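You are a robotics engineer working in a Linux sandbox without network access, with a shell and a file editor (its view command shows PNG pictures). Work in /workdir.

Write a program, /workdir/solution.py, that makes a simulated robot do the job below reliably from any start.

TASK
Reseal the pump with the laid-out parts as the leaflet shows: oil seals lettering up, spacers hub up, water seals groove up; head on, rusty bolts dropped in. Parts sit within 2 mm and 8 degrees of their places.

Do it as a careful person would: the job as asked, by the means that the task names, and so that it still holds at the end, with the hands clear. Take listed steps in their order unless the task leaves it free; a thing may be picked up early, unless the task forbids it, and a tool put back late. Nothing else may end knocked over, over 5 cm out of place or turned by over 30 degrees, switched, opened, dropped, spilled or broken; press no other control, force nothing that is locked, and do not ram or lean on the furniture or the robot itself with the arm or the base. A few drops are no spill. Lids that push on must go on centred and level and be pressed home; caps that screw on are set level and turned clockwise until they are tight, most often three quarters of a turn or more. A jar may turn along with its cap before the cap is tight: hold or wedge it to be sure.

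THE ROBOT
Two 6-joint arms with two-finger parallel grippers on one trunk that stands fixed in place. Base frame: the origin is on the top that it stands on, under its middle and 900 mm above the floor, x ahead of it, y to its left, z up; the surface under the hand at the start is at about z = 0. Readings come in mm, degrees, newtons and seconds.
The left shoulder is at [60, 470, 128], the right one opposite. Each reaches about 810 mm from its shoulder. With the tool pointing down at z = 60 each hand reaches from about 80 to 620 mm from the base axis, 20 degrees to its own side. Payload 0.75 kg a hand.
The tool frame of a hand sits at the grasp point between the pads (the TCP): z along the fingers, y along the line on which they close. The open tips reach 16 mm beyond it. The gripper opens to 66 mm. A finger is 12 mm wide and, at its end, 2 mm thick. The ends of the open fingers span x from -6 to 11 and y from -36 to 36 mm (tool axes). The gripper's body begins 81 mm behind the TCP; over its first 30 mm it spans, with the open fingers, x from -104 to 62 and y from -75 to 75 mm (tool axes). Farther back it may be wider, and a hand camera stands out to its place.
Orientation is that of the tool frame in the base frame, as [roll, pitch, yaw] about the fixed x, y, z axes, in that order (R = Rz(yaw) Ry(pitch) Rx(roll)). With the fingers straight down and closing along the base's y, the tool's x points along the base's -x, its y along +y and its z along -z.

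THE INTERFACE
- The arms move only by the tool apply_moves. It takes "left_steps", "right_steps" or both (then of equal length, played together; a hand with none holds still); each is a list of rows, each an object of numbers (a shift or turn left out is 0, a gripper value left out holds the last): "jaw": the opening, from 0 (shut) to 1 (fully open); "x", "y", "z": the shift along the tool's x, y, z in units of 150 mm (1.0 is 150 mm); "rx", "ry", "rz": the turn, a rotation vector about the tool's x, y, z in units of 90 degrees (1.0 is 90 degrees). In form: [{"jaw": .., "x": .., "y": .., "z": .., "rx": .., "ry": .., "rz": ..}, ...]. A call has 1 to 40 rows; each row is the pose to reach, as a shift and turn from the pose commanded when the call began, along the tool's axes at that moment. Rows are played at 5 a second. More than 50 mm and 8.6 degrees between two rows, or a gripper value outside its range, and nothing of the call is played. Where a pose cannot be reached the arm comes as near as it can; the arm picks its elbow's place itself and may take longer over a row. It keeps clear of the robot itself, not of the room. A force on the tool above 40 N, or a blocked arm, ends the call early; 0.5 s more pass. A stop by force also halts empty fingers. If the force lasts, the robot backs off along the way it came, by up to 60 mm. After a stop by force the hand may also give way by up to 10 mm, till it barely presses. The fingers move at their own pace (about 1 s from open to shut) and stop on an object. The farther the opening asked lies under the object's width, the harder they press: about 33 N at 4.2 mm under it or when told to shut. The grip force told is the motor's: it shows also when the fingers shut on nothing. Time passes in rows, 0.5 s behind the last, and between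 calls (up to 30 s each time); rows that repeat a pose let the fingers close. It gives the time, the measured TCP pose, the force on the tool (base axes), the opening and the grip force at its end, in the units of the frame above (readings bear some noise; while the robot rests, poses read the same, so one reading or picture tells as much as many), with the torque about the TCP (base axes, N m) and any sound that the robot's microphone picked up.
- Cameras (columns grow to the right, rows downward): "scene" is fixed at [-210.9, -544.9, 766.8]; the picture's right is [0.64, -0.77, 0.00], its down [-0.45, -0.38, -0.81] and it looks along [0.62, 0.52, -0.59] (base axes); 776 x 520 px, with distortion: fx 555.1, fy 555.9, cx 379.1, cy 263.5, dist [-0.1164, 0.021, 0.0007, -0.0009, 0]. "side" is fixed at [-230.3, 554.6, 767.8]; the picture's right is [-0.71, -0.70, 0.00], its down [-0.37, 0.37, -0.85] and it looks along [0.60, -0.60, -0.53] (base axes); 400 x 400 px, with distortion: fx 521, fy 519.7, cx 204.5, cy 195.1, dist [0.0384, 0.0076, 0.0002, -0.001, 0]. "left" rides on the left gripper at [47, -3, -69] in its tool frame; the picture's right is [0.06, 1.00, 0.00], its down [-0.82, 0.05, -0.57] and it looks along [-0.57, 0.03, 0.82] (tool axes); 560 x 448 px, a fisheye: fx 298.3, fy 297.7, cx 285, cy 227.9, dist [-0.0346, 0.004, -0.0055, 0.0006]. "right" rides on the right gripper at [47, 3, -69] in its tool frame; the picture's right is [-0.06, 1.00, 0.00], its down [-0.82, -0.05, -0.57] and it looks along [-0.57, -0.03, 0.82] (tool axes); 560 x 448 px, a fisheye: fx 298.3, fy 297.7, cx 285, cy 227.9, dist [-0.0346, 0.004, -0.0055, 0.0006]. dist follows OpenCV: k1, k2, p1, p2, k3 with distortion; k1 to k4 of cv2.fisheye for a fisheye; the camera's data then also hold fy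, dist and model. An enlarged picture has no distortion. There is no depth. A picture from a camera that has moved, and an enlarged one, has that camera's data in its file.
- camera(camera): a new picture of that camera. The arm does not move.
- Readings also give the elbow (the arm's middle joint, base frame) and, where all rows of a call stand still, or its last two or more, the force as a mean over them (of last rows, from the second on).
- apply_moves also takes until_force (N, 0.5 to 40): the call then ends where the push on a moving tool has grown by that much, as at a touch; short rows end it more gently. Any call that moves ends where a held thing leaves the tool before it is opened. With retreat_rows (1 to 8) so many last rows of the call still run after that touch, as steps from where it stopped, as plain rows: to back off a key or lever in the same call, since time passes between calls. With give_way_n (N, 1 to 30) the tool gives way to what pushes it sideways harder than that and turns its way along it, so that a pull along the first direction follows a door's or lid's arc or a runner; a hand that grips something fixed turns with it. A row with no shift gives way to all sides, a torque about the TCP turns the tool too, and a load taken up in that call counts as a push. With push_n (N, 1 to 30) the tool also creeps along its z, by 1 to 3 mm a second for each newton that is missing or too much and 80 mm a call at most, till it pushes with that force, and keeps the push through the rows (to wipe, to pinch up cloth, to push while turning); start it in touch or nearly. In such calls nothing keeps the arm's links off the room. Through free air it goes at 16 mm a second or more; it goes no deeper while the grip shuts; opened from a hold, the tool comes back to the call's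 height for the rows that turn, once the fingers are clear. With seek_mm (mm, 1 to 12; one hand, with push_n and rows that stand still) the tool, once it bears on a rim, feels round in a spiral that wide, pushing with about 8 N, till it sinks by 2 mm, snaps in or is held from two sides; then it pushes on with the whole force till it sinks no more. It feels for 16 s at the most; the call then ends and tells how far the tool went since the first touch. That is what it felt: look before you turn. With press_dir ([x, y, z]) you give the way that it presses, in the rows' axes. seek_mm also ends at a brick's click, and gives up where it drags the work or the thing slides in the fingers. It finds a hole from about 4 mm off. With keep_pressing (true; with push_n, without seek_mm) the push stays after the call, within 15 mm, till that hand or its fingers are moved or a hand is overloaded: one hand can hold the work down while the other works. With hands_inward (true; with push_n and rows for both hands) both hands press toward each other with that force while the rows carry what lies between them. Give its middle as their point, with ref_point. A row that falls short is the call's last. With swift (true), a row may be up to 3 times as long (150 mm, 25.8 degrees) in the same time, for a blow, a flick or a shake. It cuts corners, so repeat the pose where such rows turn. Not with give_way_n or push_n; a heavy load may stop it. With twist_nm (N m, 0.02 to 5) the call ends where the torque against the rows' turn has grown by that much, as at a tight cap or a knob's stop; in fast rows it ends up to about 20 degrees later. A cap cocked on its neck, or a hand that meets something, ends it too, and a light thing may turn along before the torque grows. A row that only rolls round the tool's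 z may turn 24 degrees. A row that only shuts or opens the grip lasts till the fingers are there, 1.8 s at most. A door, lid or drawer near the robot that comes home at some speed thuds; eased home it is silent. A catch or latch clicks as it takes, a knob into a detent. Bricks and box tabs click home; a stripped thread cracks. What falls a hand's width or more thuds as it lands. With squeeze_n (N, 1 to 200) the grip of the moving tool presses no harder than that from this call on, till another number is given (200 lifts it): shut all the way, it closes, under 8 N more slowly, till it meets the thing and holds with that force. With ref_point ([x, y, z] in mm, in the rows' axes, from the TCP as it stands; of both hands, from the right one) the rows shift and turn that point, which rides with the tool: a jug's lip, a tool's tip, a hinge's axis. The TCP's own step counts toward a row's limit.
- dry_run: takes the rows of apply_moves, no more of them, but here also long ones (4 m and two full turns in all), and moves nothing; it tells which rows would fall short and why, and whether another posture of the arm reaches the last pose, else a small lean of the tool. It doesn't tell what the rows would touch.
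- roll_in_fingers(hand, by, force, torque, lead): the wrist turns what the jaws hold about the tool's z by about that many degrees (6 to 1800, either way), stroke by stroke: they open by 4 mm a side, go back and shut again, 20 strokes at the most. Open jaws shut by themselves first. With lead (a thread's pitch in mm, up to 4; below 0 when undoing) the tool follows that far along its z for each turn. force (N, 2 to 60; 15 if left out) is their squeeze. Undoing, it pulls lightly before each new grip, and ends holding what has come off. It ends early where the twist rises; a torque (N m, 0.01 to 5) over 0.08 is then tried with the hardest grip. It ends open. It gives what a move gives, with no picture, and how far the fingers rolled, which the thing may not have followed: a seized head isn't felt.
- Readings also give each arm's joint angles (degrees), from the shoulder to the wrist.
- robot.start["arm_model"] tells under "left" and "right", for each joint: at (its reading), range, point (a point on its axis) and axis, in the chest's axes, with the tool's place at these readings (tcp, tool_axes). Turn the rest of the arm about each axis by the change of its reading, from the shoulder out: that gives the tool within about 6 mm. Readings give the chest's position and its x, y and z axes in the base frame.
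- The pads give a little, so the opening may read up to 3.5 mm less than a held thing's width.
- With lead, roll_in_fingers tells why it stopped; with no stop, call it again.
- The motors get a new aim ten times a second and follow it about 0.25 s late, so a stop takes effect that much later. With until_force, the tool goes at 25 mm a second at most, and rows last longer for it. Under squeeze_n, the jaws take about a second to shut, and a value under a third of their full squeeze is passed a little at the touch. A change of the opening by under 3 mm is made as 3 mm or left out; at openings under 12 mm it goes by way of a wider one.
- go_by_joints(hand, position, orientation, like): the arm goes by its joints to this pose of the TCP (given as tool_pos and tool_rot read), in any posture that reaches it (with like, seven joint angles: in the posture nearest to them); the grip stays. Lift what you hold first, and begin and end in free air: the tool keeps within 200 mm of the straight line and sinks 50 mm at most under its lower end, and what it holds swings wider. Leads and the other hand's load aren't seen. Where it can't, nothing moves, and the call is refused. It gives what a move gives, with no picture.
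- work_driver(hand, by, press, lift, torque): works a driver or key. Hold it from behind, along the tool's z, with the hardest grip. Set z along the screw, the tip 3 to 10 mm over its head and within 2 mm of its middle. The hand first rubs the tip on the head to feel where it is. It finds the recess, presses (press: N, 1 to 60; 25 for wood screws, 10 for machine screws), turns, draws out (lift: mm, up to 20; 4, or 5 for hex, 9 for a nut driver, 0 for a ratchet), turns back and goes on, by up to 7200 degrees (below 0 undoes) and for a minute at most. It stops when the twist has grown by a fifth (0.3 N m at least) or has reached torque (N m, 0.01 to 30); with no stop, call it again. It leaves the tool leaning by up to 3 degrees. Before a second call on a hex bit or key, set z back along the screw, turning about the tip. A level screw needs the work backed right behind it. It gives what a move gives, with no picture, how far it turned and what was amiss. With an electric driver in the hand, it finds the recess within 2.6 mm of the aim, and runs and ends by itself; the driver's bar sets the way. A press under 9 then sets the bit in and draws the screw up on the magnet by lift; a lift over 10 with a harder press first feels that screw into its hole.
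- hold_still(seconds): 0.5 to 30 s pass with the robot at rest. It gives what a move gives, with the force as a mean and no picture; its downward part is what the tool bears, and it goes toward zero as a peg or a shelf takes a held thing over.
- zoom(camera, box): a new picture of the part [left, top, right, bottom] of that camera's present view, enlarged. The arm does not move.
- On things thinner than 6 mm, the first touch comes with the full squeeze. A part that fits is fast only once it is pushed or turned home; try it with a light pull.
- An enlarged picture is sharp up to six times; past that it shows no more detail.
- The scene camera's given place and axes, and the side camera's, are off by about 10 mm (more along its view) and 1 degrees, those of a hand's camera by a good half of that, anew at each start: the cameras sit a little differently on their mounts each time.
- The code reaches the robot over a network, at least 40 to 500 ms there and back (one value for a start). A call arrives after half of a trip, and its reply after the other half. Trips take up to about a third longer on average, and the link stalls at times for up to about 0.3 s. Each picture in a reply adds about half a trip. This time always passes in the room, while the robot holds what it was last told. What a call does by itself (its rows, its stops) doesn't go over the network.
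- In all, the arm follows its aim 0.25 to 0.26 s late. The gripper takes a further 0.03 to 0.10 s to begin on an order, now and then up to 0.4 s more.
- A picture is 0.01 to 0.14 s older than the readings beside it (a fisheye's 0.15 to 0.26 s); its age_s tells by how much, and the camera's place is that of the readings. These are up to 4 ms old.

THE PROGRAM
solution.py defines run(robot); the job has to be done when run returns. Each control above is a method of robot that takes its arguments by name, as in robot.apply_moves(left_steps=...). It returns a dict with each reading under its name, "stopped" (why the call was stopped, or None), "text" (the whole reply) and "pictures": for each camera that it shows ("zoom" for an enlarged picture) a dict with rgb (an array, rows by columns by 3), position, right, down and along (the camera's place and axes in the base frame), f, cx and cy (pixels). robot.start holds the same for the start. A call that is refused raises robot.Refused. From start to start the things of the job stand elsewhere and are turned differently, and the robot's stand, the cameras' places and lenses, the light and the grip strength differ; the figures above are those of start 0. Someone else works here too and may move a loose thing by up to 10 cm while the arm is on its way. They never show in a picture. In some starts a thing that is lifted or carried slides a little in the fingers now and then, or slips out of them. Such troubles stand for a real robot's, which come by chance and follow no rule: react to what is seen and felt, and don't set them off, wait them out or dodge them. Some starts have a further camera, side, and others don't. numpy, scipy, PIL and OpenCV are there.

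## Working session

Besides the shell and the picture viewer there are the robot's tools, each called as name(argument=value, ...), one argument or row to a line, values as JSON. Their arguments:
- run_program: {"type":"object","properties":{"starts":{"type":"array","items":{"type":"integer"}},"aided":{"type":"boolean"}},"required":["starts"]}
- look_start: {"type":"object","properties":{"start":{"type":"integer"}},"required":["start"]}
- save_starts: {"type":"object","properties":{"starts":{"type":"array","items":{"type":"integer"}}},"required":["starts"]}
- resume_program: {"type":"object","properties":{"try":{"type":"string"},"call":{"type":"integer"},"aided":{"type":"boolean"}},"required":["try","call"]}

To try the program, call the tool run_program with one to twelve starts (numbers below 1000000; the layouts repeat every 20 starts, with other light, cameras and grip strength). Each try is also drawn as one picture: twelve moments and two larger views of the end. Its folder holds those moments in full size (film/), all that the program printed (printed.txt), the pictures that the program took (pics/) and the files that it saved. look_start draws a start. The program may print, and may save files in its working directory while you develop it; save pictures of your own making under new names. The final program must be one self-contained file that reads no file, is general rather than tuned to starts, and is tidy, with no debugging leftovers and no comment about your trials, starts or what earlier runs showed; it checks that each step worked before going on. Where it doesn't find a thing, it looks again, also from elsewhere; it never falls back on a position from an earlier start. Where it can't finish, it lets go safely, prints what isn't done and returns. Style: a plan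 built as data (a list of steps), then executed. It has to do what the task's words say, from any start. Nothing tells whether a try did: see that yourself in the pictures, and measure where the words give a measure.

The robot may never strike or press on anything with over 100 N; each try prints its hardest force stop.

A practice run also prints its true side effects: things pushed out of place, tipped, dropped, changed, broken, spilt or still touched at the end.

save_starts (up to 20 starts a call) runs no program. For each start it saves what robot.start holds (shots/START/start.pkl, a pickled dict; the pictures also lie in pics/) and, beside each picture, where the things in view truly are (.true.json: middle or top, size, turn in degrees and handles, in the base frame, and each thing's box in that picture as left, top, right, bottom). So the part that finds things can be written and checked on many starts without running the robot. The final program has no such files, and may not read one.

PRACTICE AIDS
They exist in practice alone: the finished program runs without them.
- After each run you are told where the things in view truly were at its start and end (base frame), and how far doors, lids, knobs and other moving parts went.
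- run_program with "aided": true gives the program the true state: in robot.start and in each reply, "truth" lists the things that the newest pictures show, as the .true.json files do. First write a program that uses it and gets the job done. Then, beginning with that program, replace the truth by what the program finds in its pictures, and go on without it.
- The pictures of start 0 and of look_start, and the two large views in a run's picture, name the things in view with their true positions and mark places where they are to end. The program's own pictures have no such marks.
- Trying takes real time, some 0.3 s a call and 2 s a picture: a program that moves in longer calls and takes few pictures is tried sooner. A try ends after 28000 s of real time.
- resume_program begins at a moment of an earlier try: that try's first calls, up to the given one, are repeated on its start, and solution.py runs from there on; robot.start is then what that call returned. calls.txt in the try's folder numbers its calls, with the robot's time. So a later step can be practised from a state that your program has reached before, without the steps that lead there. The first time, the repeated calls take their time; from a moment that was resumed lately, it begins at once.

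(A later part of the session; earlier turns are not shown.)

run_program(
  starts=[35,48,51,56,60,61,62,63,64,65,66,67],
)

```text
start 35: the program ran to its end; ended at 1222 s after 613 calls; force stops 0; side effects: none; picture: runs/036_start35/film.png
truly, at the start (base frame, mm): oil seal middle [223.0, -113.0, 2.0], turned -62.0 degrees; oil seal middle [395.0, 8.0, 2.0], turned -83.0 degrees; oil seal middle [523.0, -62.0, 2.0], turned 7.0 degrees; clean brass spacer middle [288.0, -80.0, 6.0], turned -49.0 degrees; clean brass spacer middle [245.0, -161.0, 4.0], turned 160.0 degrees; scuffed brass spacer middle [388.0, 69.0, 4.0], turned -89.0 degrees; water seal middle [347.0, -79.0, 4.0], turned 169.0 degrees; water seal middle [539.0, 78.0, 3.0], turned 138.0 degrees; water seal middle [479.0, 94.0, 3.0], turned 81.0 degrees; brass pump head middle [534.0, 11.0, 24.0], turned -4.0 degrees; rusty bolt middle [396.0, -32.0, 4.0], turned 5.0 degrees; rusty bolt middle [310.0, 20.0, 4.0], turned -3.0 degrees; rusty bolt middle [276.0, -22.0, 4.0], turned -178.0 degrees; rusty bolt middle [260.0, 22.0, 4.0], turned -87.0 degrees; rusty bolt middle [212.0, 4.0, 4.0], turned -97.0 degrees; right pump plunger middle [390.0, 180.0, 84.0], slid to -3.5 (shut -4.0, open 4.0)
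truly, at the end (base frame, mm): oil seal middle [390.0, 210.0, 84.0], turned 13.0 degrees; oil seal middle [390.0, 180.0, 84.0], turned -103.0 degrees; oil seal middle [390.0, 240.0, 84.0], turned 60.0 degrees; clean brass spacer middle [390.0, 210.0, 91.0], turned -68.0 degrees; clean brass spacer middle [390.0, 240.0, 91.0], turned -97.0 degrees; scuffed brass spacer middle [390.0, 180.0, 91.0], turned -149.0 degrees; water seal middle [391.0, 209.0, 99.0], turned -109.0 degrees; water seal middle [390.0, 239.0, 99.0], turned -151.0 degrees; water seal middle [389.0, 178.0, 99.0], turned -5.0 degrees; brass pump head middle [389.0, 211.0, 106.0], turned -90.0 degrees; rusty bolt middle [367.0, 210.0, 92.0], turned 56.0 degrees; rusty bolt middle [367.0, 156.0, 92.0], turned 56.0 degrees; rusty bolt middle [367.0, 264.0, 92.0], turned 57.0 degrees; rusty bolt middle [412.0, 264.0, 92.0], turned -79.0 degrees; rusty bolt middle [412.0, 156.0, 92.0], turned -172.0 degrees; valve plug middle [389.0, 241.0, 133.0], turned -90.0 degrees
truly, parts that move: right pump plunger slides from -4 (shut) to 4 (open) mm: -3.5 at the start, -4.2 to -3.5 on the way, -4.2 at the end; torn carton flap turns from 0 (shut) to 120 (open) degrees: -0 at the start, -0 to -0 on the way, -0 at the end; pump hand wheel turns from 0 (shut) to 360 (open) degrees: 0 at the start, 0 to 0 on the way, 0 at the end; left pump plunger slides from -4 (shut) to 4 (open) mm: -0 at the start, -4.2 to -0 on the way, -4.2 at the end; middle pump plunger slides from -4 (shut) to 4 (open) mm: 3.5 at the start, -4.2 to 4.2 on the way, -4.2 at the end
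................ calls 613 real 1973 cpu 59 rss 349

start 48: the program ran to its end; ended at 1282 s after 619 calls; force stops 0; side effects: none; picture: runs/036_start48/film.png
truly, at the start (base frame, mm): oil seal middle [471.0, 186.0, 2.0], turned 75.0 degrees; oil seal middle [554.0, 6.0, 2.0], turned -28.0 degrees; oil seal middle [399.0, -120.0, 2.0], turned -103.0 degrees; clean brass spacer middle [268.0, 127.0, 4.0], turned -87.0 degrees; clean brass spacer middle [401.0, 112.0, 4.0], turned 98.0 degrees; scuffed brass spacer middle [561.0, 195.0, 4.0], turned -43.0 degrees; water seal middle [311.0, -42.0, 3.0], turned -63.0 degrees; water seal middle [264.0, 55.0, 3.0], turned -101.0 degrees; water seal middle [344.0, -104.0, 3.0], turned 137.0 degrees; brass pump head middle [509.0, 113.0, 24.0], turned 2.0 degrees; rusty bolt middle [494.0, 25.0, 4.0], turned 12.0 degrees; rusty bolt middle [329.0, 116.0, 4.0], turned -2.0 degrees; rusty bolt middle [270.0, 90.0, 4.0], turned 180.0 degrees; rusty bolt middle [219.0, 115.0, 4.0], turned -93.0 degrees; rusty bolt middle [222.0, 24.0, 4.0], turned -100.0 degrees; middle pump plunger middle [390.0, 310.0, 91.0], slid to 3.5 (shut -4.0, open 4.0)
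truly, at the end (base frame, mm): oil seal middle [390.0, 280.0, 84.0], turned 103.0 degrees; oil seal middle [390.0, 310.0, 84.0], turned 22.0 degrees; oil seal middle [390.0, 340.0, 84.0], turned -19.0 degrees; clean brass spacer middle [390.0, 310.0, 91.0], turned -38.0 degrees; clean brass spacer middle [390.0, 340.0, 91.0], turned 143.0 degrees; scuffed brass spacer middle [390.0, 280.0, 91.0], turned -113.0 degrees; water seal middle [390.0, 310.0, 97.0], turned -97.0 degrees; water seal middle [390.0, 280.0, 97.0], turned -148.0 degrees; water seal middle [390.0, 340.0, 97.0], turned -126.0 degrees; brass pump head middle [389.0, 310.0, 106.0], turned -90.0 degrees; rusty bolt middle [368.0, 310.0, 92.0], turned 101.0 degrees; rusty bolt middle [367.0, 256.0, 92.0], turned 79.0 degrees; rusty bolt middle [412.0, 364.0, 92.0], turned -11.0 degrees; rusty bolt middle [412.0, 256.0, 92.0], turned -170.0 degrees; rusty bolt middle [367.0, 364.0, 92.0], turned 34.0 degrees; valve plug middle [390.0, 340.0, 133.0], turned -90.0 degrees
truly, parts that move: middle pump plunger slides from -4 (shut) to 4 (open) mm: 3.5 at the start, -4.2 to 3.5 on the way, -4.2 at the end; left pump plunger slides from -4 (shut) to 4 (open) mm: -0 at the start, -4.2 to -0 on the way, -4.2 at the end; torn carton flap turns from 0 (shut) to 120 (open) degrees: -0 at the start, -0 to -0 on the way, -0 at the end; right pump plunger slides from -4 (shut) to 4 (open) mm: -3.5 at the start, -4.2 to -3.5 on the way, -4.2 at the end
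................ calls 619 real 2230 cpu 60 rss 347

start 51: the program ran to its end; ended at 1835 s after 753 calls; force stops 0; side effects: none; picture: runs/036_start51/film.png
truly, at the start (base frame, mm): oil seal middle [288.0, 89.0, 2.0], turned 20.0 degrees; oil seal middle [453.0, -220.0, 2.0], turned -148.0 degrees; oil seal middle [354.0, -275.0, 2.0], turned 6.0 degrees; clean brass spacer middle [468.0, 77.0, 4.0], turned -144.0 degrees; clean brass spacer middle [447.0, 23.0, 4.0], turned -171.0 degrees; scuffed brass spacer middle [431.0, -26.0, 4.0], turned -87.0 degrees; water seal middle [351.0, -25.0, 4.0], turned -98.0 degrees; water seal middle [304.0, -181.0, 3.0], turned -134.0 degrees; water seal middle [382.0, 74.0, 3.0], turned 27.0 degrees; brass pump head middle [562.0, 4.0, 24.0], turned 79.0 degrees; rusty bolt middle [472.0, -79.0, 4.0], turned 7.0 degrees; rusty bolt middle [370.0, 24.0, 4.0], turned 4.0 degrees; rusty bolt middle [284.0, 28.0, 4.0], turned 178.0 degrees; rusty bolt middle [220.0, 23.0, 4.0], turned -69.0 degrees; rusty bolt middle [225.0, -73.0, 4.0], turned -82.0 degrees; middle pump plunger middle [390.0, 210.0, 91.0], slid to 3.5 (shut -4.0, open 4.0)
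truly, at the end (base frame, mm): oil seal middle [390.0, 180.0, 84.0], turned 42.0 degrees; oil seal middle [390.0, 210.0, 84.0], turned -13.0 degrees; oil seal middle [390.0, 240.0, 84.0], turned 136.0 degrees; clean brass spacer middle [390.0, 210.0, 91.0], turned -172.0 degrees; clean brass spacer middle [390.0, 240.0, 91.0], turned 143.0 degrees; scuffed brass spacer middle [390.0, 180.0, 91.0], turned -112.0 degrees; water seal middle [390.0, 210.0, 97.0], turned -153.0 degrees; water seal middle [390.0, 240.0, 97.0], turned -37.0 degrees; water seal middle [390.0, 180.0, 97.0], turned -34.0 degrees; brass pump head middle [389.0, 210.0, 106.0], turned -90.0 degrees; rusty bolt middle [368.0, 210.0, 92.0], turned 57.0 degrees; rusty bolt middle [367.0, 156.0, 92.0], turned 34.0 degrees; rusty bolt middle [412.0, 264.0, 92.0], turned -124.0 degrees; rusty bolt middle [412.0, 156.0, 92.0], turned -89.0 degrees; rusty bolt middle [367.0, 264.0, 92.0], turned 57.0 degrees; valve plug middle [389.0, 240.0, 133.0], turned -90.0 degrees
truly, parts that move: middle pump plunger slides from -4 (shut) to 4 (open) mm: 3.5 at the start, -4.2 to 3.5 on the way, -4.2 at the end; torn carton flap turns from 0 (shut) to 120 (open) degrees: -0 at the start, -0 to -0 on the way, -0 at the end; pump hand wheel turns from 0 (shut) to 360 (open) degrees: 0 at the start, 0 to 0 on the way, 0 at the end; left pump plunger slides from -4 (shut) to 4 (open) mm: -0 at the start, -4.2 to -0 on the way, -4.2 at the end; right pump plunger slides from -4 (shut) to 4 (open) mm: -3.5 at the start, -4.2 to -3.5 on the way, -4.2 at the end
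................ calls 753 real 2923 cpu 76 rss 346

start 56: the program ran to its end; ended at 1442 s after 739 calls; force stops 6, the hardest at 40 N; side effects: none; picture: runs/036_start56/film.png
truly, at the start (base frame, mm): oil seal middle [437.0, -51.0, 2.0], turned -37.0 degrees; oil seal middle [513.0, 76.0, 2.0], turned -78.0 degrees; oil seal middle [217.0, -161.0, 2.0], turned -88.0 degrees; clean brass spacer middle [424.0, 70.0, 4.0], turned 20.0 degrees; clean brass spacer middle [342.0, -73.0, 6.0], turned 33.0 degrees; scuffed brass spacer middle [333.0, -248.0, 4.0], turned -93.0 degrees; water seal middle [474.0, 89.0, 3.0], turned -177.0 degrees; water seal middle [268.0, -159.0, 3.0], turned -65.0 degrees; water seal middle [369.0, 80.0, 3.0], turned -98.0 degrees; brass pump head middle [567.0, -40.0, 24.0], turned 170.0 degrees; rusty bolt middle [435.0, -15.0, 4.0], turned 1.0 degrees; rusty bolt middle [368.0, 11.0, 4.0], turned 4.0 degrees; rusty bolt middle [305.0, 19.0, 4.0], turned -178.0 degrees; rusty bolt middle [240.0, 20.0, 4.0], turned -75.0 degrees; rusty bolt middle [221.0, -52.0, 4.0], turned -94.0 degrees; right pump plunger middle [390.0, 180.0, 84.0], slid to -3.5 (shut -4.0, open 4.0)
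truly, at the end (base frame, mm): oil seal middle [390.0, 240.0, 84.0], turned -55.0 degrees; oil seal middle [390.0, 180.0, 84.0], turned -126.0 degrees; clean brass spacer middle [390.0, 210.0, 91.0], turned -28.0 degrees; clean brass spacer middle [390.0, 240.0, 91.0], turned 102.0 degrees; scuffed brass spacer middle [390.0, 180.0, 91.0], turned 8.0 degrees; water seal middle [390.0, 210.0, 97.0], turned 106.0 degrees; water seal middle [390.0, 240.0, 97.0], turned 8.0 degrees; water seal middle [390.0, 180.0, 97.0], turned -157.0 degrees; brass pump head middle [139.0, 43.0, 24.0], turned 120.0 degrees; rusty bolt middle [435.0, -15.0, 4.0], turned 1.0 degrees; rusty bolt middle [368.0, 11.0, 4.0], turned 4.0 degrees; rusty bolt middle [305.0, 19.0, 4.0], turned -178.0 degrees; rusty bolt middle [240.0, 20.0, 4.0], turned -75.0 degrees; rusty bolt middle [221.0, -52.0, 4.0], turned -94.0 degrees; tiny o-ring middle [242.0, -463.0, 5.0], turned -80.0 degrees; white sorting tray middle [242.0, -463.0, 9.0], turned -80.0 degrees
truly, parts that move: right pump plunger slides from -4 (shut) to 4 (open) mm: -3.5 at the start, -4.2 to -3.5 on the way, -4.1 at the end; torn carton flap turns from 0 (shut) to 120 (open) degrees: -0 at the start, -0 to -0 on the way, -0 at the end; left pump plunger slides from -4 (shut) to 4 (open) mm: -0 at the start, -4.2 to -0 on the way, -4.2 at the end; middle pump plunger slides from -4 (shut) to 4 (open) mm: 3.5 at the start, -4.2 to 3.5 on the way, -4.2 at the end; pump hand wheel turns from 0 (shut) to 360 (open) degrees: 0 at the start, 0 to 0 on the way, 0 at the end
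.........X calls 739 real 2166 cpu 96 rss 352

start 60: the program ran to its end; ended at 1376 s after 645 calls; force stops 2, the hardest at 40 N; side effects: none; picture: runs/036_start60/film.png
truly, at the start (base frame, mm): oil seal middle [211.0, -197.0, 2.0], turned 63.0 degrees; oil seal middle [441.0, 84.0, 2.0], turned 178.0 degrees; oil seal middle [355.0, 98.0, 2.0], turned 126.0 degrees; clean brass spacer middle [289.0, 27.0, 4.0], turned -12.0 degrees; clean brass spacer middle [439.0, 29.0, 4.0], turned 81.0 degrees; scuffed brass spacer middle [371.0, -260.0, 4.0], turned -100.0 degrees; water seal middle [343.0, -88.0, 4.0], turned -48.0 degrees; water seal middle [491.0, 51.0, 3.0], turned 167.0 degrees; water seal middle [265.0, -181.0, 3.0], turned -9.0 degrees; brass pump head middle [550.0, -29.0, 24.0], turned -9.0 degrees; rusty bolt middle [423.0, -32.0, 4.0], turned -19.0 degrees; rusty bolt middle [350.0, 10.0, 4.0], turned 0.0 degrees; rusty bolt middle [278.0, -18.0, 4.0], turned -179.0 degrees; rusty bolt middle [223.0, 19.0, 4.0], turned -124.0 degrees; rusty bolt middle [215.0, -69.0, 4.0], turned -72.0 degrees; torn carton flap middle [364.0, -126.0, 7.0], turned to -0.0 degrees (shut 0.0, open 120.0)
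truly, at the end (base frame, mm): oil seal middle [390.0, 240.0, 84.0], turned 107.0 degrees; oil seal middle [390.0, 210.0, 84.0], turned 69.0 degrees; oil seal middle [390.0, 180.0, 84.0], turned -42.0 degrees; clean brass spacer middle [390.0, 210.0, 91.0], turned 52.0 degrees; clean brass spacer middle [390.0, 240.0, 91.0], turned 37.0 degrees; scuffed brass spacer middle [390.0, 180.0, 91.0], turned 37.0 degrees; water seal middle [390.0, 210.0, 97.0], turned 9.0 degrees; water seal middle [390.0, 180.0, 97.0], turned -135.0 degrees; water seal middle [390.0, 240.0, 97.0], turned 91.0 degrees; brass pump head middle [389.0, 210.0, 106.0], turned -90.0 degrees; rusty bolt middle [368.0, 210.0, 92.0], turned 56.0 degrees; rusty bolt middle [367.0, 156.0, 92.0], turned 79.0 degrees; rusty bolt middle [412.0, 264.0, 92.0], turned -146.0 degrees; rusty bolt middle [412.0, 156.0, 92.0], turned -146.0 degrees; rusty bolt middle [367.0, 264.0, 92.0], turned 34.0 degrees; valve plug middle [389.0, 240.0, 133.0], turned -90.0 degrees
truly, parts that move: torn carton flap turns from 0 (shut) to 120 (open) degrees: -0 at the start, -0 to -0 on the way, -0 at the end; middle pump plunger slides from -4 (shut) to 4 (open) mm: 3.5 at the start, -4.2 to 3.5 on the way, -4.2 at the end; right pump plunger slides from -4 (shut) to 4 (open) mm: -3.5 at the start, -4.2 to -3.5 on the way, -4.2 at the end; left pump plunger slides from -4 (shut) to 4 (open) mm: -0 at the start, -4.2 to -0 on the way, -4.2 at the end
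................ calls 645 real 2286 cpu 65 rss 347

start 61: the program ran to its end; ended at 1481 s after 661 calls; force stops 0; side effects: none; picture: runs/036_start61/film.png
truly, at the start (base frame, mm): oil seal middle [324.0, -214.0, 2.0], turned -2.0 degrees; oil seal middle [276.0, -209.0, 2.0], turned 106.0 degrees; oil seal middle [318.0, -80.0, 4.0], turned 34.0 degrees; clean brass spacer middle [543.0, -61.0, 4.0], turned -45.0 degrees; clean brass spacer middle [452.0, 40.0, 4.0], turned 134.0 degrees; scuffed brass spacer middle [463.0, -279.0, 4.0], turned 82.0 degrees; water seal middle [217.0, 67.0, 3.0], turned -147.0 degrees; water seal middle [390.0, -218.0, 3.0], turned 125.0 degrees; water seal middle [365.0, 61.0, 3.0], turned -22.0 degrees; brass pump head middle [561.0, 75.0, 24.0], turned 42.0 degrees; rusty bolt middle [475.0, -30.0, 4.0], turned 13.0 degrees; rusty bolt middle [322.0, 21.0, 4.0], turned -4.0 degrees; rusty bolt middle [285.0, -20.0, 4.0], turned -172.0 degrees; rusty bolt middle [227.0, 15.0, 4.0], turned -86.0 degrees; rusty bolt middle [319.0, -133.0, 4.0], turned -80.0 degrees; right pump plunger middle [390.0, 180.0, 84.0], slid to -3.5 (shut -4.0, open 4.0)
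truly, at the end (base frame, mm): oil seal middle [390.0, 240.0, 84.0], turned 97.0 degrees; oil seal middle [390.0, 210.0, 84.0], turned -156.0 degrees; oil seal middle [390.0, 180.0, 84.0], turned 97.0 degrees; clean brass spacer middle [390.0, 240.0, 91.0], turned 37.0 degrees; clean brass spacer middle [390.0, 210.0, 91.0], turned 98.0 degrees; water seal middle [390.0, 180.0, 97.0], turned -85.0 degrees; water seal middle [390.0, 240.0, 97.0], turned -134.0 degrees; water seal middle [390.0, 210.0, 97.0], turned 29.0 degrees; brass pump head middle [389.0, 211.0, 106.0], turned -90.0 degrees; rusty bolt middle [367.0, 264.0, 92.0], turned 101.0 degrees; rusty bolt middle [412.0, 264.0, 92.0], turned -101.0 degrees; rusty bolt middle [367.0, 156.0, 92.0], turned 79.0 degrees; rusty bolt middle [412.0, 156.0, 92.0], turned -124.0 degrees; rusty bolt middle [367.0, 210.0, 92.0], turned 34.0 degrees; tiny o-ring middle [216.0, -423.0, 5.0], turned -78.0 degrees; white sorting tray middle [216.0, -423.0, 9.0], turned -78.0 degrees
truly, parts that move: right pump plunger slides from -4 (shut) to 4 (open) mm: -3.5 at the start, -4.2 to -3.5 on the way, -4.2 at the end; pump hand wheel turns from 0 (shut) to 360 (open) degrees: 0 at the start, 0 to 0 on the way, 0 at the end; torn carton flap turns from 0 (shut) to 120 (open) degrees: -0 at the start, -0 to -0 on the way, -0 at the end; middle pump plunger slides from -4 (shut) to 4 (open) mm: 3.5 at the start, -4.2 to 3.5 on the way, -4.2 at the end; left pump plunger slides from -4 (shut) to 4 (open) mm: -0 at the start, -4.2 to -0 on the way, -4.2 at the end
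................ calls 661 real 2365 cpu 63 rss 347

start 62: the program ran to its end; ended at 1549 s after 663 calls; force stops 4, the hardest at 40 N; side effects: valve plug is still touched; valve plug is still touched; water seal does not stay where it was left; picture: runs/036_start62/film.png
truly, at the start (base frame, mm): oil seal middle [329.0, -233.0, 2.0], turned -99.0 degrees; oil seal middle [224.0, -145.0, 2.0], turned 34.0 degrees; oil seal middle [358.0, -76.0, 4.0], turned 111.0 degrees; clean brass spacer middle [393.0, -234.0, 4.0], turned -95.0 degrees; clean brass spacer middle [407.0, 60.0, 4.0], turned 178.0 degrees; scuffed brass spacer middle [296.0, -141.0, 4.0], turned 29.0 degrees; water seal middle [226.0, -193.0, 3.0], turned 178.0 degrees; water seal middle [457.0, 82.0, 3.0], turned -98.0 degrees; water seal middle [363.0, 59.0, 3.0], turned -125.0 degrees; brass pump head middle [544.0, -20.0, 24.0], turned -31.0 degrees; rusty bolt middle [405.0, -74.0, 4.0], turned 22.0 degrees; rusty bolt middle [426.0, -1.0, 4.0], turned -31.0 degrees; rusty bolt middle [286.0, 24.0, 4.0], turned 158.0 degrees; rusty bolt middle [230.0, 16.0, 4.0], turned -96.0 degrees; rusty bolt middle [221.0, -60.0, 4.0], turned -89.0 degrees; right pump plunger middle [390.0, 180.0, 84.0], slid to -3.5 (shut -4.0, open 4.0)
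truly, at the end (base frame, mm): oil seal middle [390.0, 240.0, 84.0], turned 0.0 degrees; oil seal middle [390.0, 210.0, 84.0], turned 103.0 degrees; oil seal middle [390.0, 180.0, 84.0], turned -153.0 degrees; clean brass spacer middle [390.0, 240.0, 92.0], turned -23.0 degrees; clean brass spacer middle [390.0, 210.0, 91.0], turned -127.0 degrees; scuffed brass spacer middle [390.0, 179.0, 93.0], turned 128.0 degrees; water seal middle [390.0, 241.0, 99.0], turned -83.0 degrees; water seal middle [390.0, 210.0, 99.0], turned -74.0 degrees; water seal middle [389.0, 179.0, 99.0], turned -115.0 degrees; brass pump head middle [388.0, 212.0, 111.0], turned -90.0 degrees; rusty bolt middle [367.0, 211.0, 96.0], turned 34.0 degrees; rusty bolt middle [367.0, 265.0, 93.0], turned 79.0 degrees; rusty bolt middle [412.0, 265.0, 95.0], turned -146.0 degrees; rusty bolt middle [411.0, 157.0, 102.0], turned -102.0 degrees; rusty bolt middle [367.0, 157.0, 98.0], turned 57.0 degrees; valve plug middle [387.0, 183.0, 139.0], turned -89.0 degrees
truly, parts that move: right pump plunger slides from -4 (shut) to 4 (open) mm: -3.5 at the start, -4.2 to -3.5 on the way, -4.2 at the end; pump hand wheel turns from 0 (shut) to 360 (open) degrees: 0 at the start, 0 to 0 on the way, 0 at the end; torn carton flap turns from 0 (shut) to 120 (open) degrees: -0 at the start, -0 to -0 on the way, -0 at the end; middle pump plunger slides from -4 (shut) to 4 (open) mm: 3.5 at the start, -4.2 to 3.5 on the way, -4.1 at the end; left pump plunger slides from -4 (shut) to 4 (open) mm: -0 at the start, -4.2 to -0 on the way, -4.1 at the end
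...............X calls 663 real 2495 cpu 61 rss 347

start 63: the program ran to its end; ended at 1569 s after 671 calls; force stops 0; side effects: none; picture: runs/036_start63/film.png
truly, at the start (base frame, mm): oil seal middle [325.0, -45.0, 3.0], turned 65.0 degrees; oil seal middle [214.0, 89.0, 2.0], turned -62.0 degrees; oil seal middle [220.0, -160.0, 2.0], turned 7.0 degrees; clean brass spacer middle [456.0, -284.0, 4.0], turned -76.0 degrees; clean brass spacer middle [538.0, -102.0, 4.0], turned 89.0 degrees; scuffed brass spacer middle [292.0, -221.0, 4.0], turned -155.0 degrees; water seal middle [464.0, -224.0, 3.0], turned 48.0 degrees; water seal middle [287.0, -157.0, 3.0], turned -109.0 degrees; water seal middle [377.0, 61.0, 3.0], turned 144.0 degrees; brass pump head middle [482.0, 50.0, 24.0], turned 30.0 degrees; rusty bolt middle [410.0, -44.0, 4.0], turned 8.0 degrees; rusty bolt middle [374.0, 16.0, 4.0], turned -17.0 degrees; rusty bolt middle [281.0, -3.0, 4.0], turned 165.0 degrees; rusty bolt middle [219.0, 20.0, 4.0], turned -90.0 degrees; rusty bolt middle [211.0, -37.0, 4.0], turned -93.0 degrees; right pump plunger middle [390.0, 180.0, 84.0], slid to -3.5 (shut -4.0, open 4.0)
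truly, at the end (base frame, mm): oil seal middle [390.0, 210.0, 84.0], turned 75.0 degrees; oil seal middle [390.0, 240.0, 84.0], turned 113.0 degrees; clean brass spacer middle [390.0, 240.0, 91.0], turned 68.0 degrees; clean brass spacer middle [390.0, 210.0, 91.0], turned 158.0 degrees; scuffed brass spacer middle [389.0, 180.0, 91.0], turned -37.0 degrees; water seal middle [390.0, 240.0, 97.0], turned -172.0 degrees; water seal middle [390.0, 210.0, 97.0], turned -26.0 degrees; water seal middle [390.0, 180.0, 97.0], turned -163.0 degrees; brass pump head middle [389.0, 210.0, 106.0], turned -90.0 degrees; rusty bolt middle [368.0, 210.0, 92.0], turned 34.0 degrees; rusty bolt middle [367.0, 264.0, 92.0], turned 56.0 degrees; rusty bolt middle [412.0, 264.0, 92.0], turned -124.0 degrees; rusty bolt middle [412.0, 156.0, 92.0], turned -101.0 degrees; rusty bolt middle [367.0, 156.0, 92.0], turned 11.0 degrees; tiny o-ring middle [247.0, -429.0, 5.0], turned -74.0 degrees; white sorting tray middle [247.0, -429.0, 9.0], turned -74.0 degrees
truly, parts that move: right pump plunger slides from -4 (shut) to 4 (open) mm: -3.5 at the start, -4.2 to -3.5 on the way, -4.2 at the end; torn carton flap turns from 0 (shut) to 120 (open) degrees: -0 at the start, -0 to -0 on the way, -0 at the end; pump hand wheel turns from 0 (shut) to 360 (open) degrees: 0 at the start, 0 to 0 on the way, 0 at the end; left pump plunger slides from -4 (shut) to 4 (open) mm: -0 at the start, -4.2 to -0 on the way, -4.2 at the end; middle pump plunger slides from -4 (shut) to 4 (open) mm: 3.5 at the start, -4.2 to 3.5 on the way, -4.2 at the end
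................ calls 671 real 2541 cpu 72 rss 347

start 64: the program ran to its end; ended at 1817 s after 802 calls; force stops 2, the hardest at 43 N; side effects: none; picture: runs/036_start64/film.png
truly, at the start (base frame, mm): oil seal middle [503.0, 139.0, 2.0], turned -124.0 degrees; oil seal middle [526.0, -23.0, 2.0], turned -17.0 degrees; oil seal middle [306.0, -132.0, 2.0], turned 90.0 degrees; clean brass spacer middle [410.0, -167.0, 4.0], turned 95.0 degrees; clean brass spacer middle [458.0, 103.0, 4.0], turned 89.0 degrees; scuffed brass spacer middle [300.0, 70.0, 4.0], turned -90.0 degrees; water seal middle [235.0, -158.0, 3.0], turned -61.0 degrees; water seal middle [344.0, 131.0, 3.0], turned -89.0 degrees; water seal middle [267.0, -81.0, 4.0], turned -110.0 degrees; brass pump head middle [490.0, 40.0, 24.0], turned 0.0 degrees; rusty bolt middle [443.0, -18.0, 4.0], turned -9.0 degrees; rusty bolt middle [385.0, 88.0, 4.0], turned 13.0 degrees; rusty bolt middle [275.0, 31.0, 4.0], turned -175.0 degrees; rusty bolt middle [219.0, 59.0, 4.0], turned -100.0 degrees; rusty bolt middle [227.0, -28.0, 4.0], turned -90.0 degrees; right pump plunger middle [390.0, 230.0, 84.0], slid to -3.5 (shut -4.0, open 4.0)
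truly, at the end (base frame, mm): oil seal middle [390.0, 230.0, 84.0], turned 152.0 degrees; oil seal middle [390.0, 260.0, 84.0], turned 168.0 degrees; clean brass spacer middle [390.0, 290.0, 91.0], turned -128.0 degrees; clean brass spacer middle [390.0, 261.0, 91.0], turned 125.0 degrees; scuffed brass spacer middle [390.0, 229.0, 91.0], turned -22.0 degrees; water seal middle [380.0, 270.0, 94.0], turned 16.0 degrees; water seal middle [386.0, 242.0, 92.0], turned -170.0 degrees; water seal middle [381.0, 252.0, 96.0], turned -143.0 degrees; brass pump head middle [368.0, 260.0, 114.0], turned -85.0 degrees; rusty bolt middle [443.0, -18.0, 4.0], turned -9.0 degrees; rusty bolt middle [385.0, 88.0, 4.0], turned 13.0 degrees; rusty bolt middle [275.0, 31.0, 4.0], turned -175.0 degrees; rusty bolt middle [219.0, 59.0, 4.0], turned -100.0 degrees; rusty bolt middle [227.0, -28.0, 4.0], turned -90.0 degrees; valve plug middle [353.0, 290.0, 137.0], turned -85.0 degrees; valve plug middle [356.0, 260.0, 138.0], turned -85.0 degrees
truly, parts that move: right pump plunger slides from -4 (shut) to 4 (open) mm: -3.5 at the start, -4.2 to -3.5 on the way, -3.5 at the end; left pump plunger slides from -4 (shut) to 4 (open) mm: -0 at the start, -4.2 to -0 on the way, -4.2 at the end; torn carton flap turns from 0 (shut) to 120 (open) degrees: -0 at the start, -0 to -0 on the way, -0 at the end; middle pump plunger slides from -4 (shut) to 4 (open) mm: 3.5 at the start, -4.2 to 3.5 on the way, -4.2 at the end; press ram slides from 0 (shut) to 50 (open) mm: -0 at the start, -0 to -0 on the way, -0 at the end
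........XX calls 802 real 3169 cpu 124 rss 361

start 65: the program ran to its end; ended at 1509 s after 644 calls; force stops 0; side effects: none; picture: runs/036_start65/film.png
truly, at the start (base frame, mm): oil seal middle [266.0, 28.0, 2.0], turned 95.0 degrees; oil seal middle [223.0, -130.0, 2.0], turned -174.0 degrees; oil seal middle [263.0, -54.0, 4.0], turned -7.0 degrees; clean brass spacer middle [422.0, 19.0, 4.0], turned -173.0 degrees; clean brass spacer middle [373.0, 57.0, 4.0], turned -162.0 degrees; scuffed brass spacer middle [480.0, -241.0, 4.0], turned -98.0 degrees; water seal middle [312.0, -159.0, 3.0], turned 11.0 degrees; water seal middle [524.0, 95.0, 3.0], turned -38.0 degrees; water seal middle [412.0, -232.0, 3.0], turned 58.0 degrees; brass pump head middle [541.0, -42.0, 24.0], turned 173.0 degrees; rusty bolt middle [428.0, -68.0, 4.0], turned 16.0 degrees; rusty bolt middle [338.0, 18.0, 4.0], turned 4.0 degrees; rusty bolt middle [271.0, -9.0, 4.0], turned -176.0 degrees; rusty bolt middle [221.0, 10.0, 4.0], turned -88.0 degrees; rusty bolt middle [230.0, -50.0, 4.0], turned -90.0 degrees; right pump plunger middle [390.0, 180.0, 84.0], slid to -3.5 (shut -4.0, open 4.0)
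truly, at the end (base frame, mm): oil seal middle [390.0, 180.0, 84.0], turned 159.0 degrees; oil seal middle [390.0, 240.0, 84.0], turned -79.0 degrees; oil seal middle [390.0, 210.0, 84.0], turned -68.0 degrees; clean brass spacer middle [390.0, 240.0, 91.0], turned 143.0 degrees; clean brass spacer middle [390.0, 210.0, 91.0], turned 143.0 degrees; scuffed brass spacer middle [390.0, 180.0, 91.0], turned 34.0 degrees; water seal middle [390.0, 210.0, 97.0], turned 114.0 degrees; water seal middle [390.0, 180.0, 97.0], turned -106.0 degrees; water seal middle [390.0, 240.0, 97.0], turned 157.0 degrees; brass pump head middle [390.0, 210.0, 106.0], turned -90.0 degrees; rusty bolt middle [368.0, 211.0, 92.0], turned 56.0 degrees; rusty bolt middle [367.0, 156.0, 92.0], turned 33.0 degrees; rusty bolt middle [412.0, 264.0, 92.0], turned -101.0 degrees; rusty bolt middle [412.0, 156.0, 92.0], turned -147.0 degrees; rusty bolt middle [368.0, 264.0, 92.0], turned 56.0 degrees; tiny o-ring middle [249.0, -452.0, 5.0], turned -75.0 degrees
truly, parts that move: right pump plunger slides from -4 (shut) to 4 (open) mm: -3.5 at the start, -4.2 to -3.5 on the way, -4.2 at the end; torn carton flap turns from 0 (shut) to 120 (open) degrees: -0 at the start, -0 to -0 on the way, -0 at the end; pump hand wheel turns from 0 (shut) to 360 (open) degrees: 0 at the start, 0 to 0 on the way, 0 at the end; left pump plunger slides from -4 (shut) to 4 (open) mm: -0 at the start, -4.2 to -0 on the way, -4.2 at the end; middle pump plunger slides from -4 (shut) to 4 (open) mm: 3.5 at the start, -4.2 to 3.5 on the way, -4.2 at the end
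................ calls 644 real 2384 cpu 73 rss 347

start 66: the program ran to its end; ended at 1805 s after 780 calls; force stops 0; side effects: none; picture: runs/036_start66/film.png
truly, at the start (base frame, mm): oil seal middle [379.0, 84.0, 2.0], turned 142.0 degrees; oil seal middle [223.0, 1.0, 4.0], turned -49.0 degrees; oil seal middle [298.0, -168.0, 2.0], turned 160.0 degrees; clean brass spacer middle [267.0, 96.0, 4.0], turned 45.0 degrees; clean brass spacer middle [223.0, -142.0, 4.0], turned 71.0 degrees; scuffed brass spacer middle [413.0, 28.0, 4.0], turned -52.0 degrees; water seal middle [226.0, -46.0, 3.0], turned 171.0 degrees; water seal middle [461.0, 64.0, 3.0], turned 39.0 degrees; water seal middle [239.0, -292.0, 3.0], turned 13.0 degrees; brass pump head middle [548.0, 14.0, 24.0], turned -80.0 degrees; rusty bolt middle [452.0, -62.0, 4.0], turned 20.0 degrees; rusty bolt middle [434.0, -11.0, 4.0], turned -2.0 degrees; rusty bolt middle [386.0, -72.0, 4.0], turned 168.0 degrees; rusty bolt middle [300.0, 7.0, 4.0], turned -90.0 degrees; rusty bolt middle [340.0, -141.0, 4.0], turned -86.0 degrees; right pump plunger middle [390.0, 180.0, 84.0], slid to -3.5 (shut -4.0, open 4.0)
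truly, at the end (base frame, mm): oil seal middle [390.0, 210.0, 84.0], turned 72.0 degrees; oil seal middle [390.0, 180.0, 84.0], turned 82.0 degrees; oil seal middle [390.0, 240.0, 84.0], turned -101.0 degrees; clean brass spacer middle [390.0, 210.0, 91.0], turned 41.0 degrees; clean brass spacer middle [390.0, 240.0, 91.0], turned 173.0 degrees; scuffed brass spacer middle [390.0, 180.0, 91.0], turned -68.0 degrees; water seal middle [390.0, 180.0, 97.0], turned -136.0 degrees; water seal middle [390.0, 210.0, 97.0], turned -61.0 degrees; water seal middle [390.0, 240.0, 97.0], turned 113.0 degrees; brass pump head middle [389.0, 211.0, 106.0], turned -90.0 degrees; rusty bolt middle [367.0, 264.0, 92.0], turned 56.0 degrees; rusty bolt middle [412.0, 265.0, 92.0], turned -124.0 degrees; rusty bolt middle [367.0, 156.0, 92.0], turned 34.0 degrees; rusty bolt middle [412.0, 156.0, 92.0], turned -124.0 degrees; rusty bolt middle [368.0, 210.0, 92.0], turned 32.0 degrees; tiny o-ring middle [229.0, -427.0, 5.0], turned -72.0 degrees
truly, parts that move: right pump plunger slides from -4 (shut) to 4 (open) mm: -3.5 at the start, -4.2 to -3.5 on the way, -4.2 at the end; torn carton flap turns from 0 (shut) to 120 (open) degrees: -0 at the start, -0 to -0 on the way, 0 at the end; middle pump plunger slides from -4 (shut) to 4 (open) mm: 3.5 at the start, -4.2 to 3.5 on the way, -4.2 at the end; left pump plunger slides from -4 (shut) to 4 (open) mm: -0 at the start, -4.2 to -0 on the way, -4.2 at the end; pump hand wheel turns from 0 (shut) to 360 (open) degrees: 0 at the start, 0 to 0 on the way, 0 at the end
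................ calls 780 real 2761 cpu 84 rss 347

start 67: the program ran to its end; ended at 1233 s after 610 calls; force stops 0; side effects: none; picture: runs/036_start67/film.png
truly, at the start (base frame, mm): oil seal middle [427.0, -263.0, 2.0], turned -118.0 degrees; oil seal middle [306.0, -250.0, 2.0], turned -25.0 degrees; oil seal middle [455.0, 58.0, 2.0], turned -33.0 degrees; clean brass spacer middle [403.0, -4.0, 4.0], turned -16.0 degrees; clean brass spacer middle [247.0, -211.0, 4.0], turned -30.0 degrees; scuffed brass spacer middle [367.0, 62.0, 4.0], turned -169.0 degrees; water seal middle [302.0, -72.0, 4.0], turned 129.0 degrees; water seal middle [471.0, 7.0, 3.0], turned -169.0 degrees; water seal middle [538.0, -92.0, 3.0], turned 92.0 degrees; brass pump head middle [543.0, 47.0, 24.0], turned 80.0 degrees; rusty bolt middle [476.0, -52.0, 4.0], turned 22.0 degrees; rusty bolt middle [307.0, 35.0, 4.0], turned -10.0 degrees; rusty bolt middle [293.0, -22.0, 4.0], turned -166.0 degrees; rusty bolt middle [242.0, 10.0, 4.0], turned -94.0 degrees; rusty bolt middle [228.0, -53.0, 4.0], turned -85.0 degrees; right pump plunger middle [390.0, 180.0, 84.0], slid to -3.5 (shut -4.0, open 4.0)
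truly, at the end (base frame, mm): oil seal middle [390.0, 240.0, 84.0], turned 11.0 degrees; oil seal middle [390.0, 210.0, 84.0], turned 76.0 degrees; oil seal middle [390.0, 180.0, 84.0], turned -132.0 degrees; clean brass spacer middle [390.0, 210.0, 91.0], turned -51.0 degrees; clean brass spacer middle [390.0, 240.0, 91.0], turned 68.0 degrees; scuffed brass spacer middle [390.0, 180.0, 91.0], turned -116.0 degrees; water seal middle [390.0, 180.0, 97.0], turned 72.0 degrees; water seal middle [390.0, 210.0, 97.0], turned -117.0 degrees; water seal middle [390.0, 240.0, 97.0], turned 145.0 degrees; brass pump head middle [390.0, 211.0, 106.0], turned -90.0 degrees; rusty bolt middle [368.0, 210.0, 92.0], turned 34.0 degrees; rusty bolt middle [412.0, 264.0, 92.0], turned -101.0 degrees; rusty bolt middle [368.0, 156.0, 92.0], turned 56.0 degrees; rusty bolt middle [412.0, 156.0, 92.0], turned -124.0 degrees; rusty bolt middle [367.0, 264.0, 92.0], turned 34.0 degrees; valve plug middle [390.0, 241.0, 133.0], turned -90.0 degrees
truly, parts that move: right pump plunger slides from -4 (shut) to 4 (open) mm: -3.5 at the start, -4.2 to -3.5 on the way, -4.2 at the end; torn carton flap turns from 0 (shut) to 120 (open) degrees: -0 at the start, -0 to -0 on the way, -0 at the end; middle pump plunger slides from -4 (shut) to 4 (open) mm: 3.5 at the start, -4.2 to 3.5 on the way, -4.2 at the end; left pump plunger slides from -4 (shut) to 4 (open) mm: -0 at the start, -4.2 to -0 on the way, -4.2 at the end
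................ calls 610 real 2079 cpu 59 rss 347
```

```bash
cd /workdir; echo == 35; sed -n '/STEP water seal on plunger 1/,/STEP bolt in boss 1/p' runs/036_start35/out.txt | cut -c1-150; grep -E "RESULT (oil|clean|scuffed)" runs/036_start35/out.txt | cut -c1-120;  sed -n '/STEP all bolts/,$p' runs/036_start35/out.txt | cut -c1-150
```

```text
== 35
[240] === STEP water seal on plunger 1 t 478 real 805 cpu 44
[242] pushed in 0 [1.39 0.02 0.26] [-8.90 8.70 9.10]
[245] relocate water seal [478.72  94.5    1.09] [-0.46  0.81 -1.11] 0.28 0.99 False
[248] down [ 1.83 -1.64  0.97] left 10 -10 0
[248] relaxed
[252] hold water seal [ 5.34  0.44 18.92] [-1.84 -0.06 -0.55] 0.76 0.79 jaw 18.70
[254] hold water seal [ 5.58  0.38 18.65] [ 0.23 -0.05 -0.26] 0.47 0.74 jaw 18.70
[254] plunger 0 [ -0.01 -30.64  13.51] 0.99
[257] laid [-0.69  2.05 -1.92] 18.70
[264] laid [-0.39  0.38 -1.52] 18.70
[268] RESULT water seal 0 [ 0.2  -0.28 -0.76] tilt 0.37 133 0.82
[268] === STEP water seal on plunger 2 t 528 real 884 cpu 45
[270] pushed in 1 [-0.22  1.09  0.29] [-5.80 6.60 13.20]
[273] relocate water seal [347.83 -78.56   2.22] [ 0.73 -0.56 -0.53] 10.01 0.84 False
[282] down [ 0.08 -0.39  1.57] left -30 -35 0
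[282] relaxed
[286] hold water seal [ 9.13  0.41 18.08] [-0.65 -0.09 -0.06] 2.05 0.72 jaw 18.70
[288] put down [369.35  38.61   1.35] [ 0.6  -2.49  0.15]
[292] relocate water seal [368.58  37.55   0.6 ] [-0.76 -1.06 -0.75] 0.38 0.96 False
[296] down [ 0.75 -0.31  0.48] left -140 0 0
[299] hold water seal [ 1.94  0.4  15.95] [-0.47 -0.1  -0.73] 0.76 0.80 jaw 18.70
[301] hold water seal [ 1.93  0.38 16.04] [-0.01 -0.01  0.08] 0.38 0.72 jaw 18.70
[301] plunger 1 [-0.06 -0.5  13.53] 0.98
[305] laid [-0.09  0.06 -0.47] 18.70
[309] RESULT water seal 1 [-0.43 -0.87 -0.19] tilt 0.42 -147 0.84
[309] === STEP water seal on plunger 3 t 597 real 988 cpu 47
[311] pushed in 2 [0.42 0.58 0.36] [-9.80 7.00 13.50]
[314] relocate water seal [539.71  78.66   2.08] [0.1  0.54 0.48] 0.38 0.91 False
[317] down [ 1.19 -1.52  0.42] left -10 -30 0
[317] relaxed
[321] hold water seal [10.95  0.47 17.87] [-0.99 -0.03  0.09] 0.37 0.77 jaw 18.70
[323] put down [405.08  61.     1.35] [ 0.87 -0.87  0.17]
[328] relocate water seal [404.64  59.91   0.6 ] [-0.44 -1.1  -0.75] 0.41 0.99 False
[331] down [-0.62 -0.79  0.91] left -130 0 0
[334] hold water seal [ 3.93  0.4  15.65] [ 0.1  -0.1  -1.36] 0.81 0.78 jaw 18.70
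[336] hold water seal [ 3.57  0.46 16.24] [-0.37  0.06  0.59] 0.90 0.70 jaw 18.90
[336] plunger 2 [ 0.18 29.31 13.41] 0.93
[343] laid [ 1.17  0.11 -0.45] 18.90
[353] laid [-0.8  -0.34 -1.43] 18.90
[356] laid [-0.07  1.05 -1.83] 18.70
[361] laid [ 1.25 -0.22 -0.45] 18.90
[365] RESULT water seal 2 [ 0.79 -0.87  0.22] tilt 7.36 -36 0.85
[369] rub [ 1.59 -1.21  5.73] 15.20
[370] rubbed [ 1.14 -1.06  5.76]
[373] RESULT water seal 2 [-0.12 -0.2  -0.53] tilt 0.38 -159 0.83
[373] CHECKPOINT w
[373] === STEP head on the pump t 704 real 1156 cpu 50
[375] head [534.51  10.78   2.19] [0.01 0.28 0.84] 86.15 0.95 13.82 [1.00 1.00 0.00 0.00 0.00 0.94 0.92]
[375] RESULT head [ 144.98 -199.42  -82.29] [-0.34 -0.04 86.1 ]
[375] hop left 26 -28 100 [ 56.02  49.08  63.75 -62.2   46.18  86.45]
[382] round tower [ 1.51 -0.23  0.66]
[386] took head left 26.00 [0.71 1.07 0.87] 23.90 725.60
[387] lifted 31.22 [ 56.03  49.35  57.32 -57.95  49.61  78.92] [-13.00 21.60 -8.90] 25.30
[389] swung [183.11  79.19  37.57] [ 83.99  49.64  56.44 -27.69 123.01 145.06] [1.80 -13.70 -14.50] 25.30
[390] set down 1.68 [ 84.03  52.29  57.84 -26.55 119.01 148.31] [-1.00 -0.80 1.60] 25.30 739.10
[395] head [181.98  77.5    0.68] [-1.78  0.09 -1.51] 158.87 0.97 38.00 [1.00 1.00 1.00 1.00 1.00 0.94 0.99]
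[395] RESULT head [-207.5  -132.41  -83.93] [ -0.02   0.06 158.82]
[397] seat [-0.28  0.26 -0.16] [ 0.   -0.    0.03] 0.96 [0.81 1.00 1.00 1.00 1.00]
[399] head [181.82  77.65   0.53] [-0.16  0.15 -0.15] 158.91 0.99 38.00 [1.00 1.00 1.00 1.00 1.00 0.99 0.99]
[406] round tower [ 0.69 -0.06  1.21]
[408] took head left 25.50 [1.72 0.53 1.02] 23.30 776.90
[411] head in hand [-0.17  1.09 -8.25] [ 0.24 -0.03  0.83] 0.86 25.30 789.00
[411] over pump 0 0 [ 0.91  1.7  35.54] [ 0.42 -0.27  1.  ] [1.40 -2.10 -4.80]
[413] STOPPED stopped in row 4 (left hand): the held thing left the tool; the commanded pose is now the measured one
[415] aligned [ 3.18  1.66 45.21] 794.00
[416] came to [ 3.33  1.34 17.06] 797.60
[421] head [388.35 210.37  84.39] [-0.74  0.14 -3.22] -0.24 0.98 48.00 [1.00 1.00 1.00 1.00 1.00 0.96 0.97]
[421] RESULT head [-1.02  0.4  -0.38] [ 0.03  0.07 -0.29]
[421] CHECKPOINT h
[421] === STEP bolt in boss 1 t 805 real 1321 cpu 52
[88] RESULT oil seal 0 [ 0.41 -1.07 -1.87] tilt 2.63 -76 0.77
[132] RESULT oil seal 1 [-0.83 -0.73 -0.78] tilt 3.85 91 0.67
[170] RESULT oil seal 2 [-0.46 -0.48 -1.72] tilt 2.47 -97 0.94
[190] RESULT scuffed spacer 0 [-1.43 -0.95 -0.53] tilt 0.65 -111 0.80
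[209] RESULT clean spacer 1 [ 0.6  -0.17 -0.48] tilt 0.61 -142 0.87
[240] RESULT clean spacer 2 [-0.78 -0.81 -0.55] tilt 0.31 -101 0.84
[588] === STEP all bolts down t 1158 real 1845 cpu 58
[588] settle 0 [0 1 2 3 4]
[589] standing 0.35 0.67
[592] round tower [-0.28 -0.51 -0.04]
[594] took head left 25.30 [ 0.56  0.71 -0.52] 23.90 1168.30
[600] settle 1 [0 1 2 3 4]
[602] standing 0.78 0.31
[604] standing 0.65 0.23
[606] standing 0.88 0.26
[609] standing 0.88 0.35
[611] standing 0.94 0.38
```

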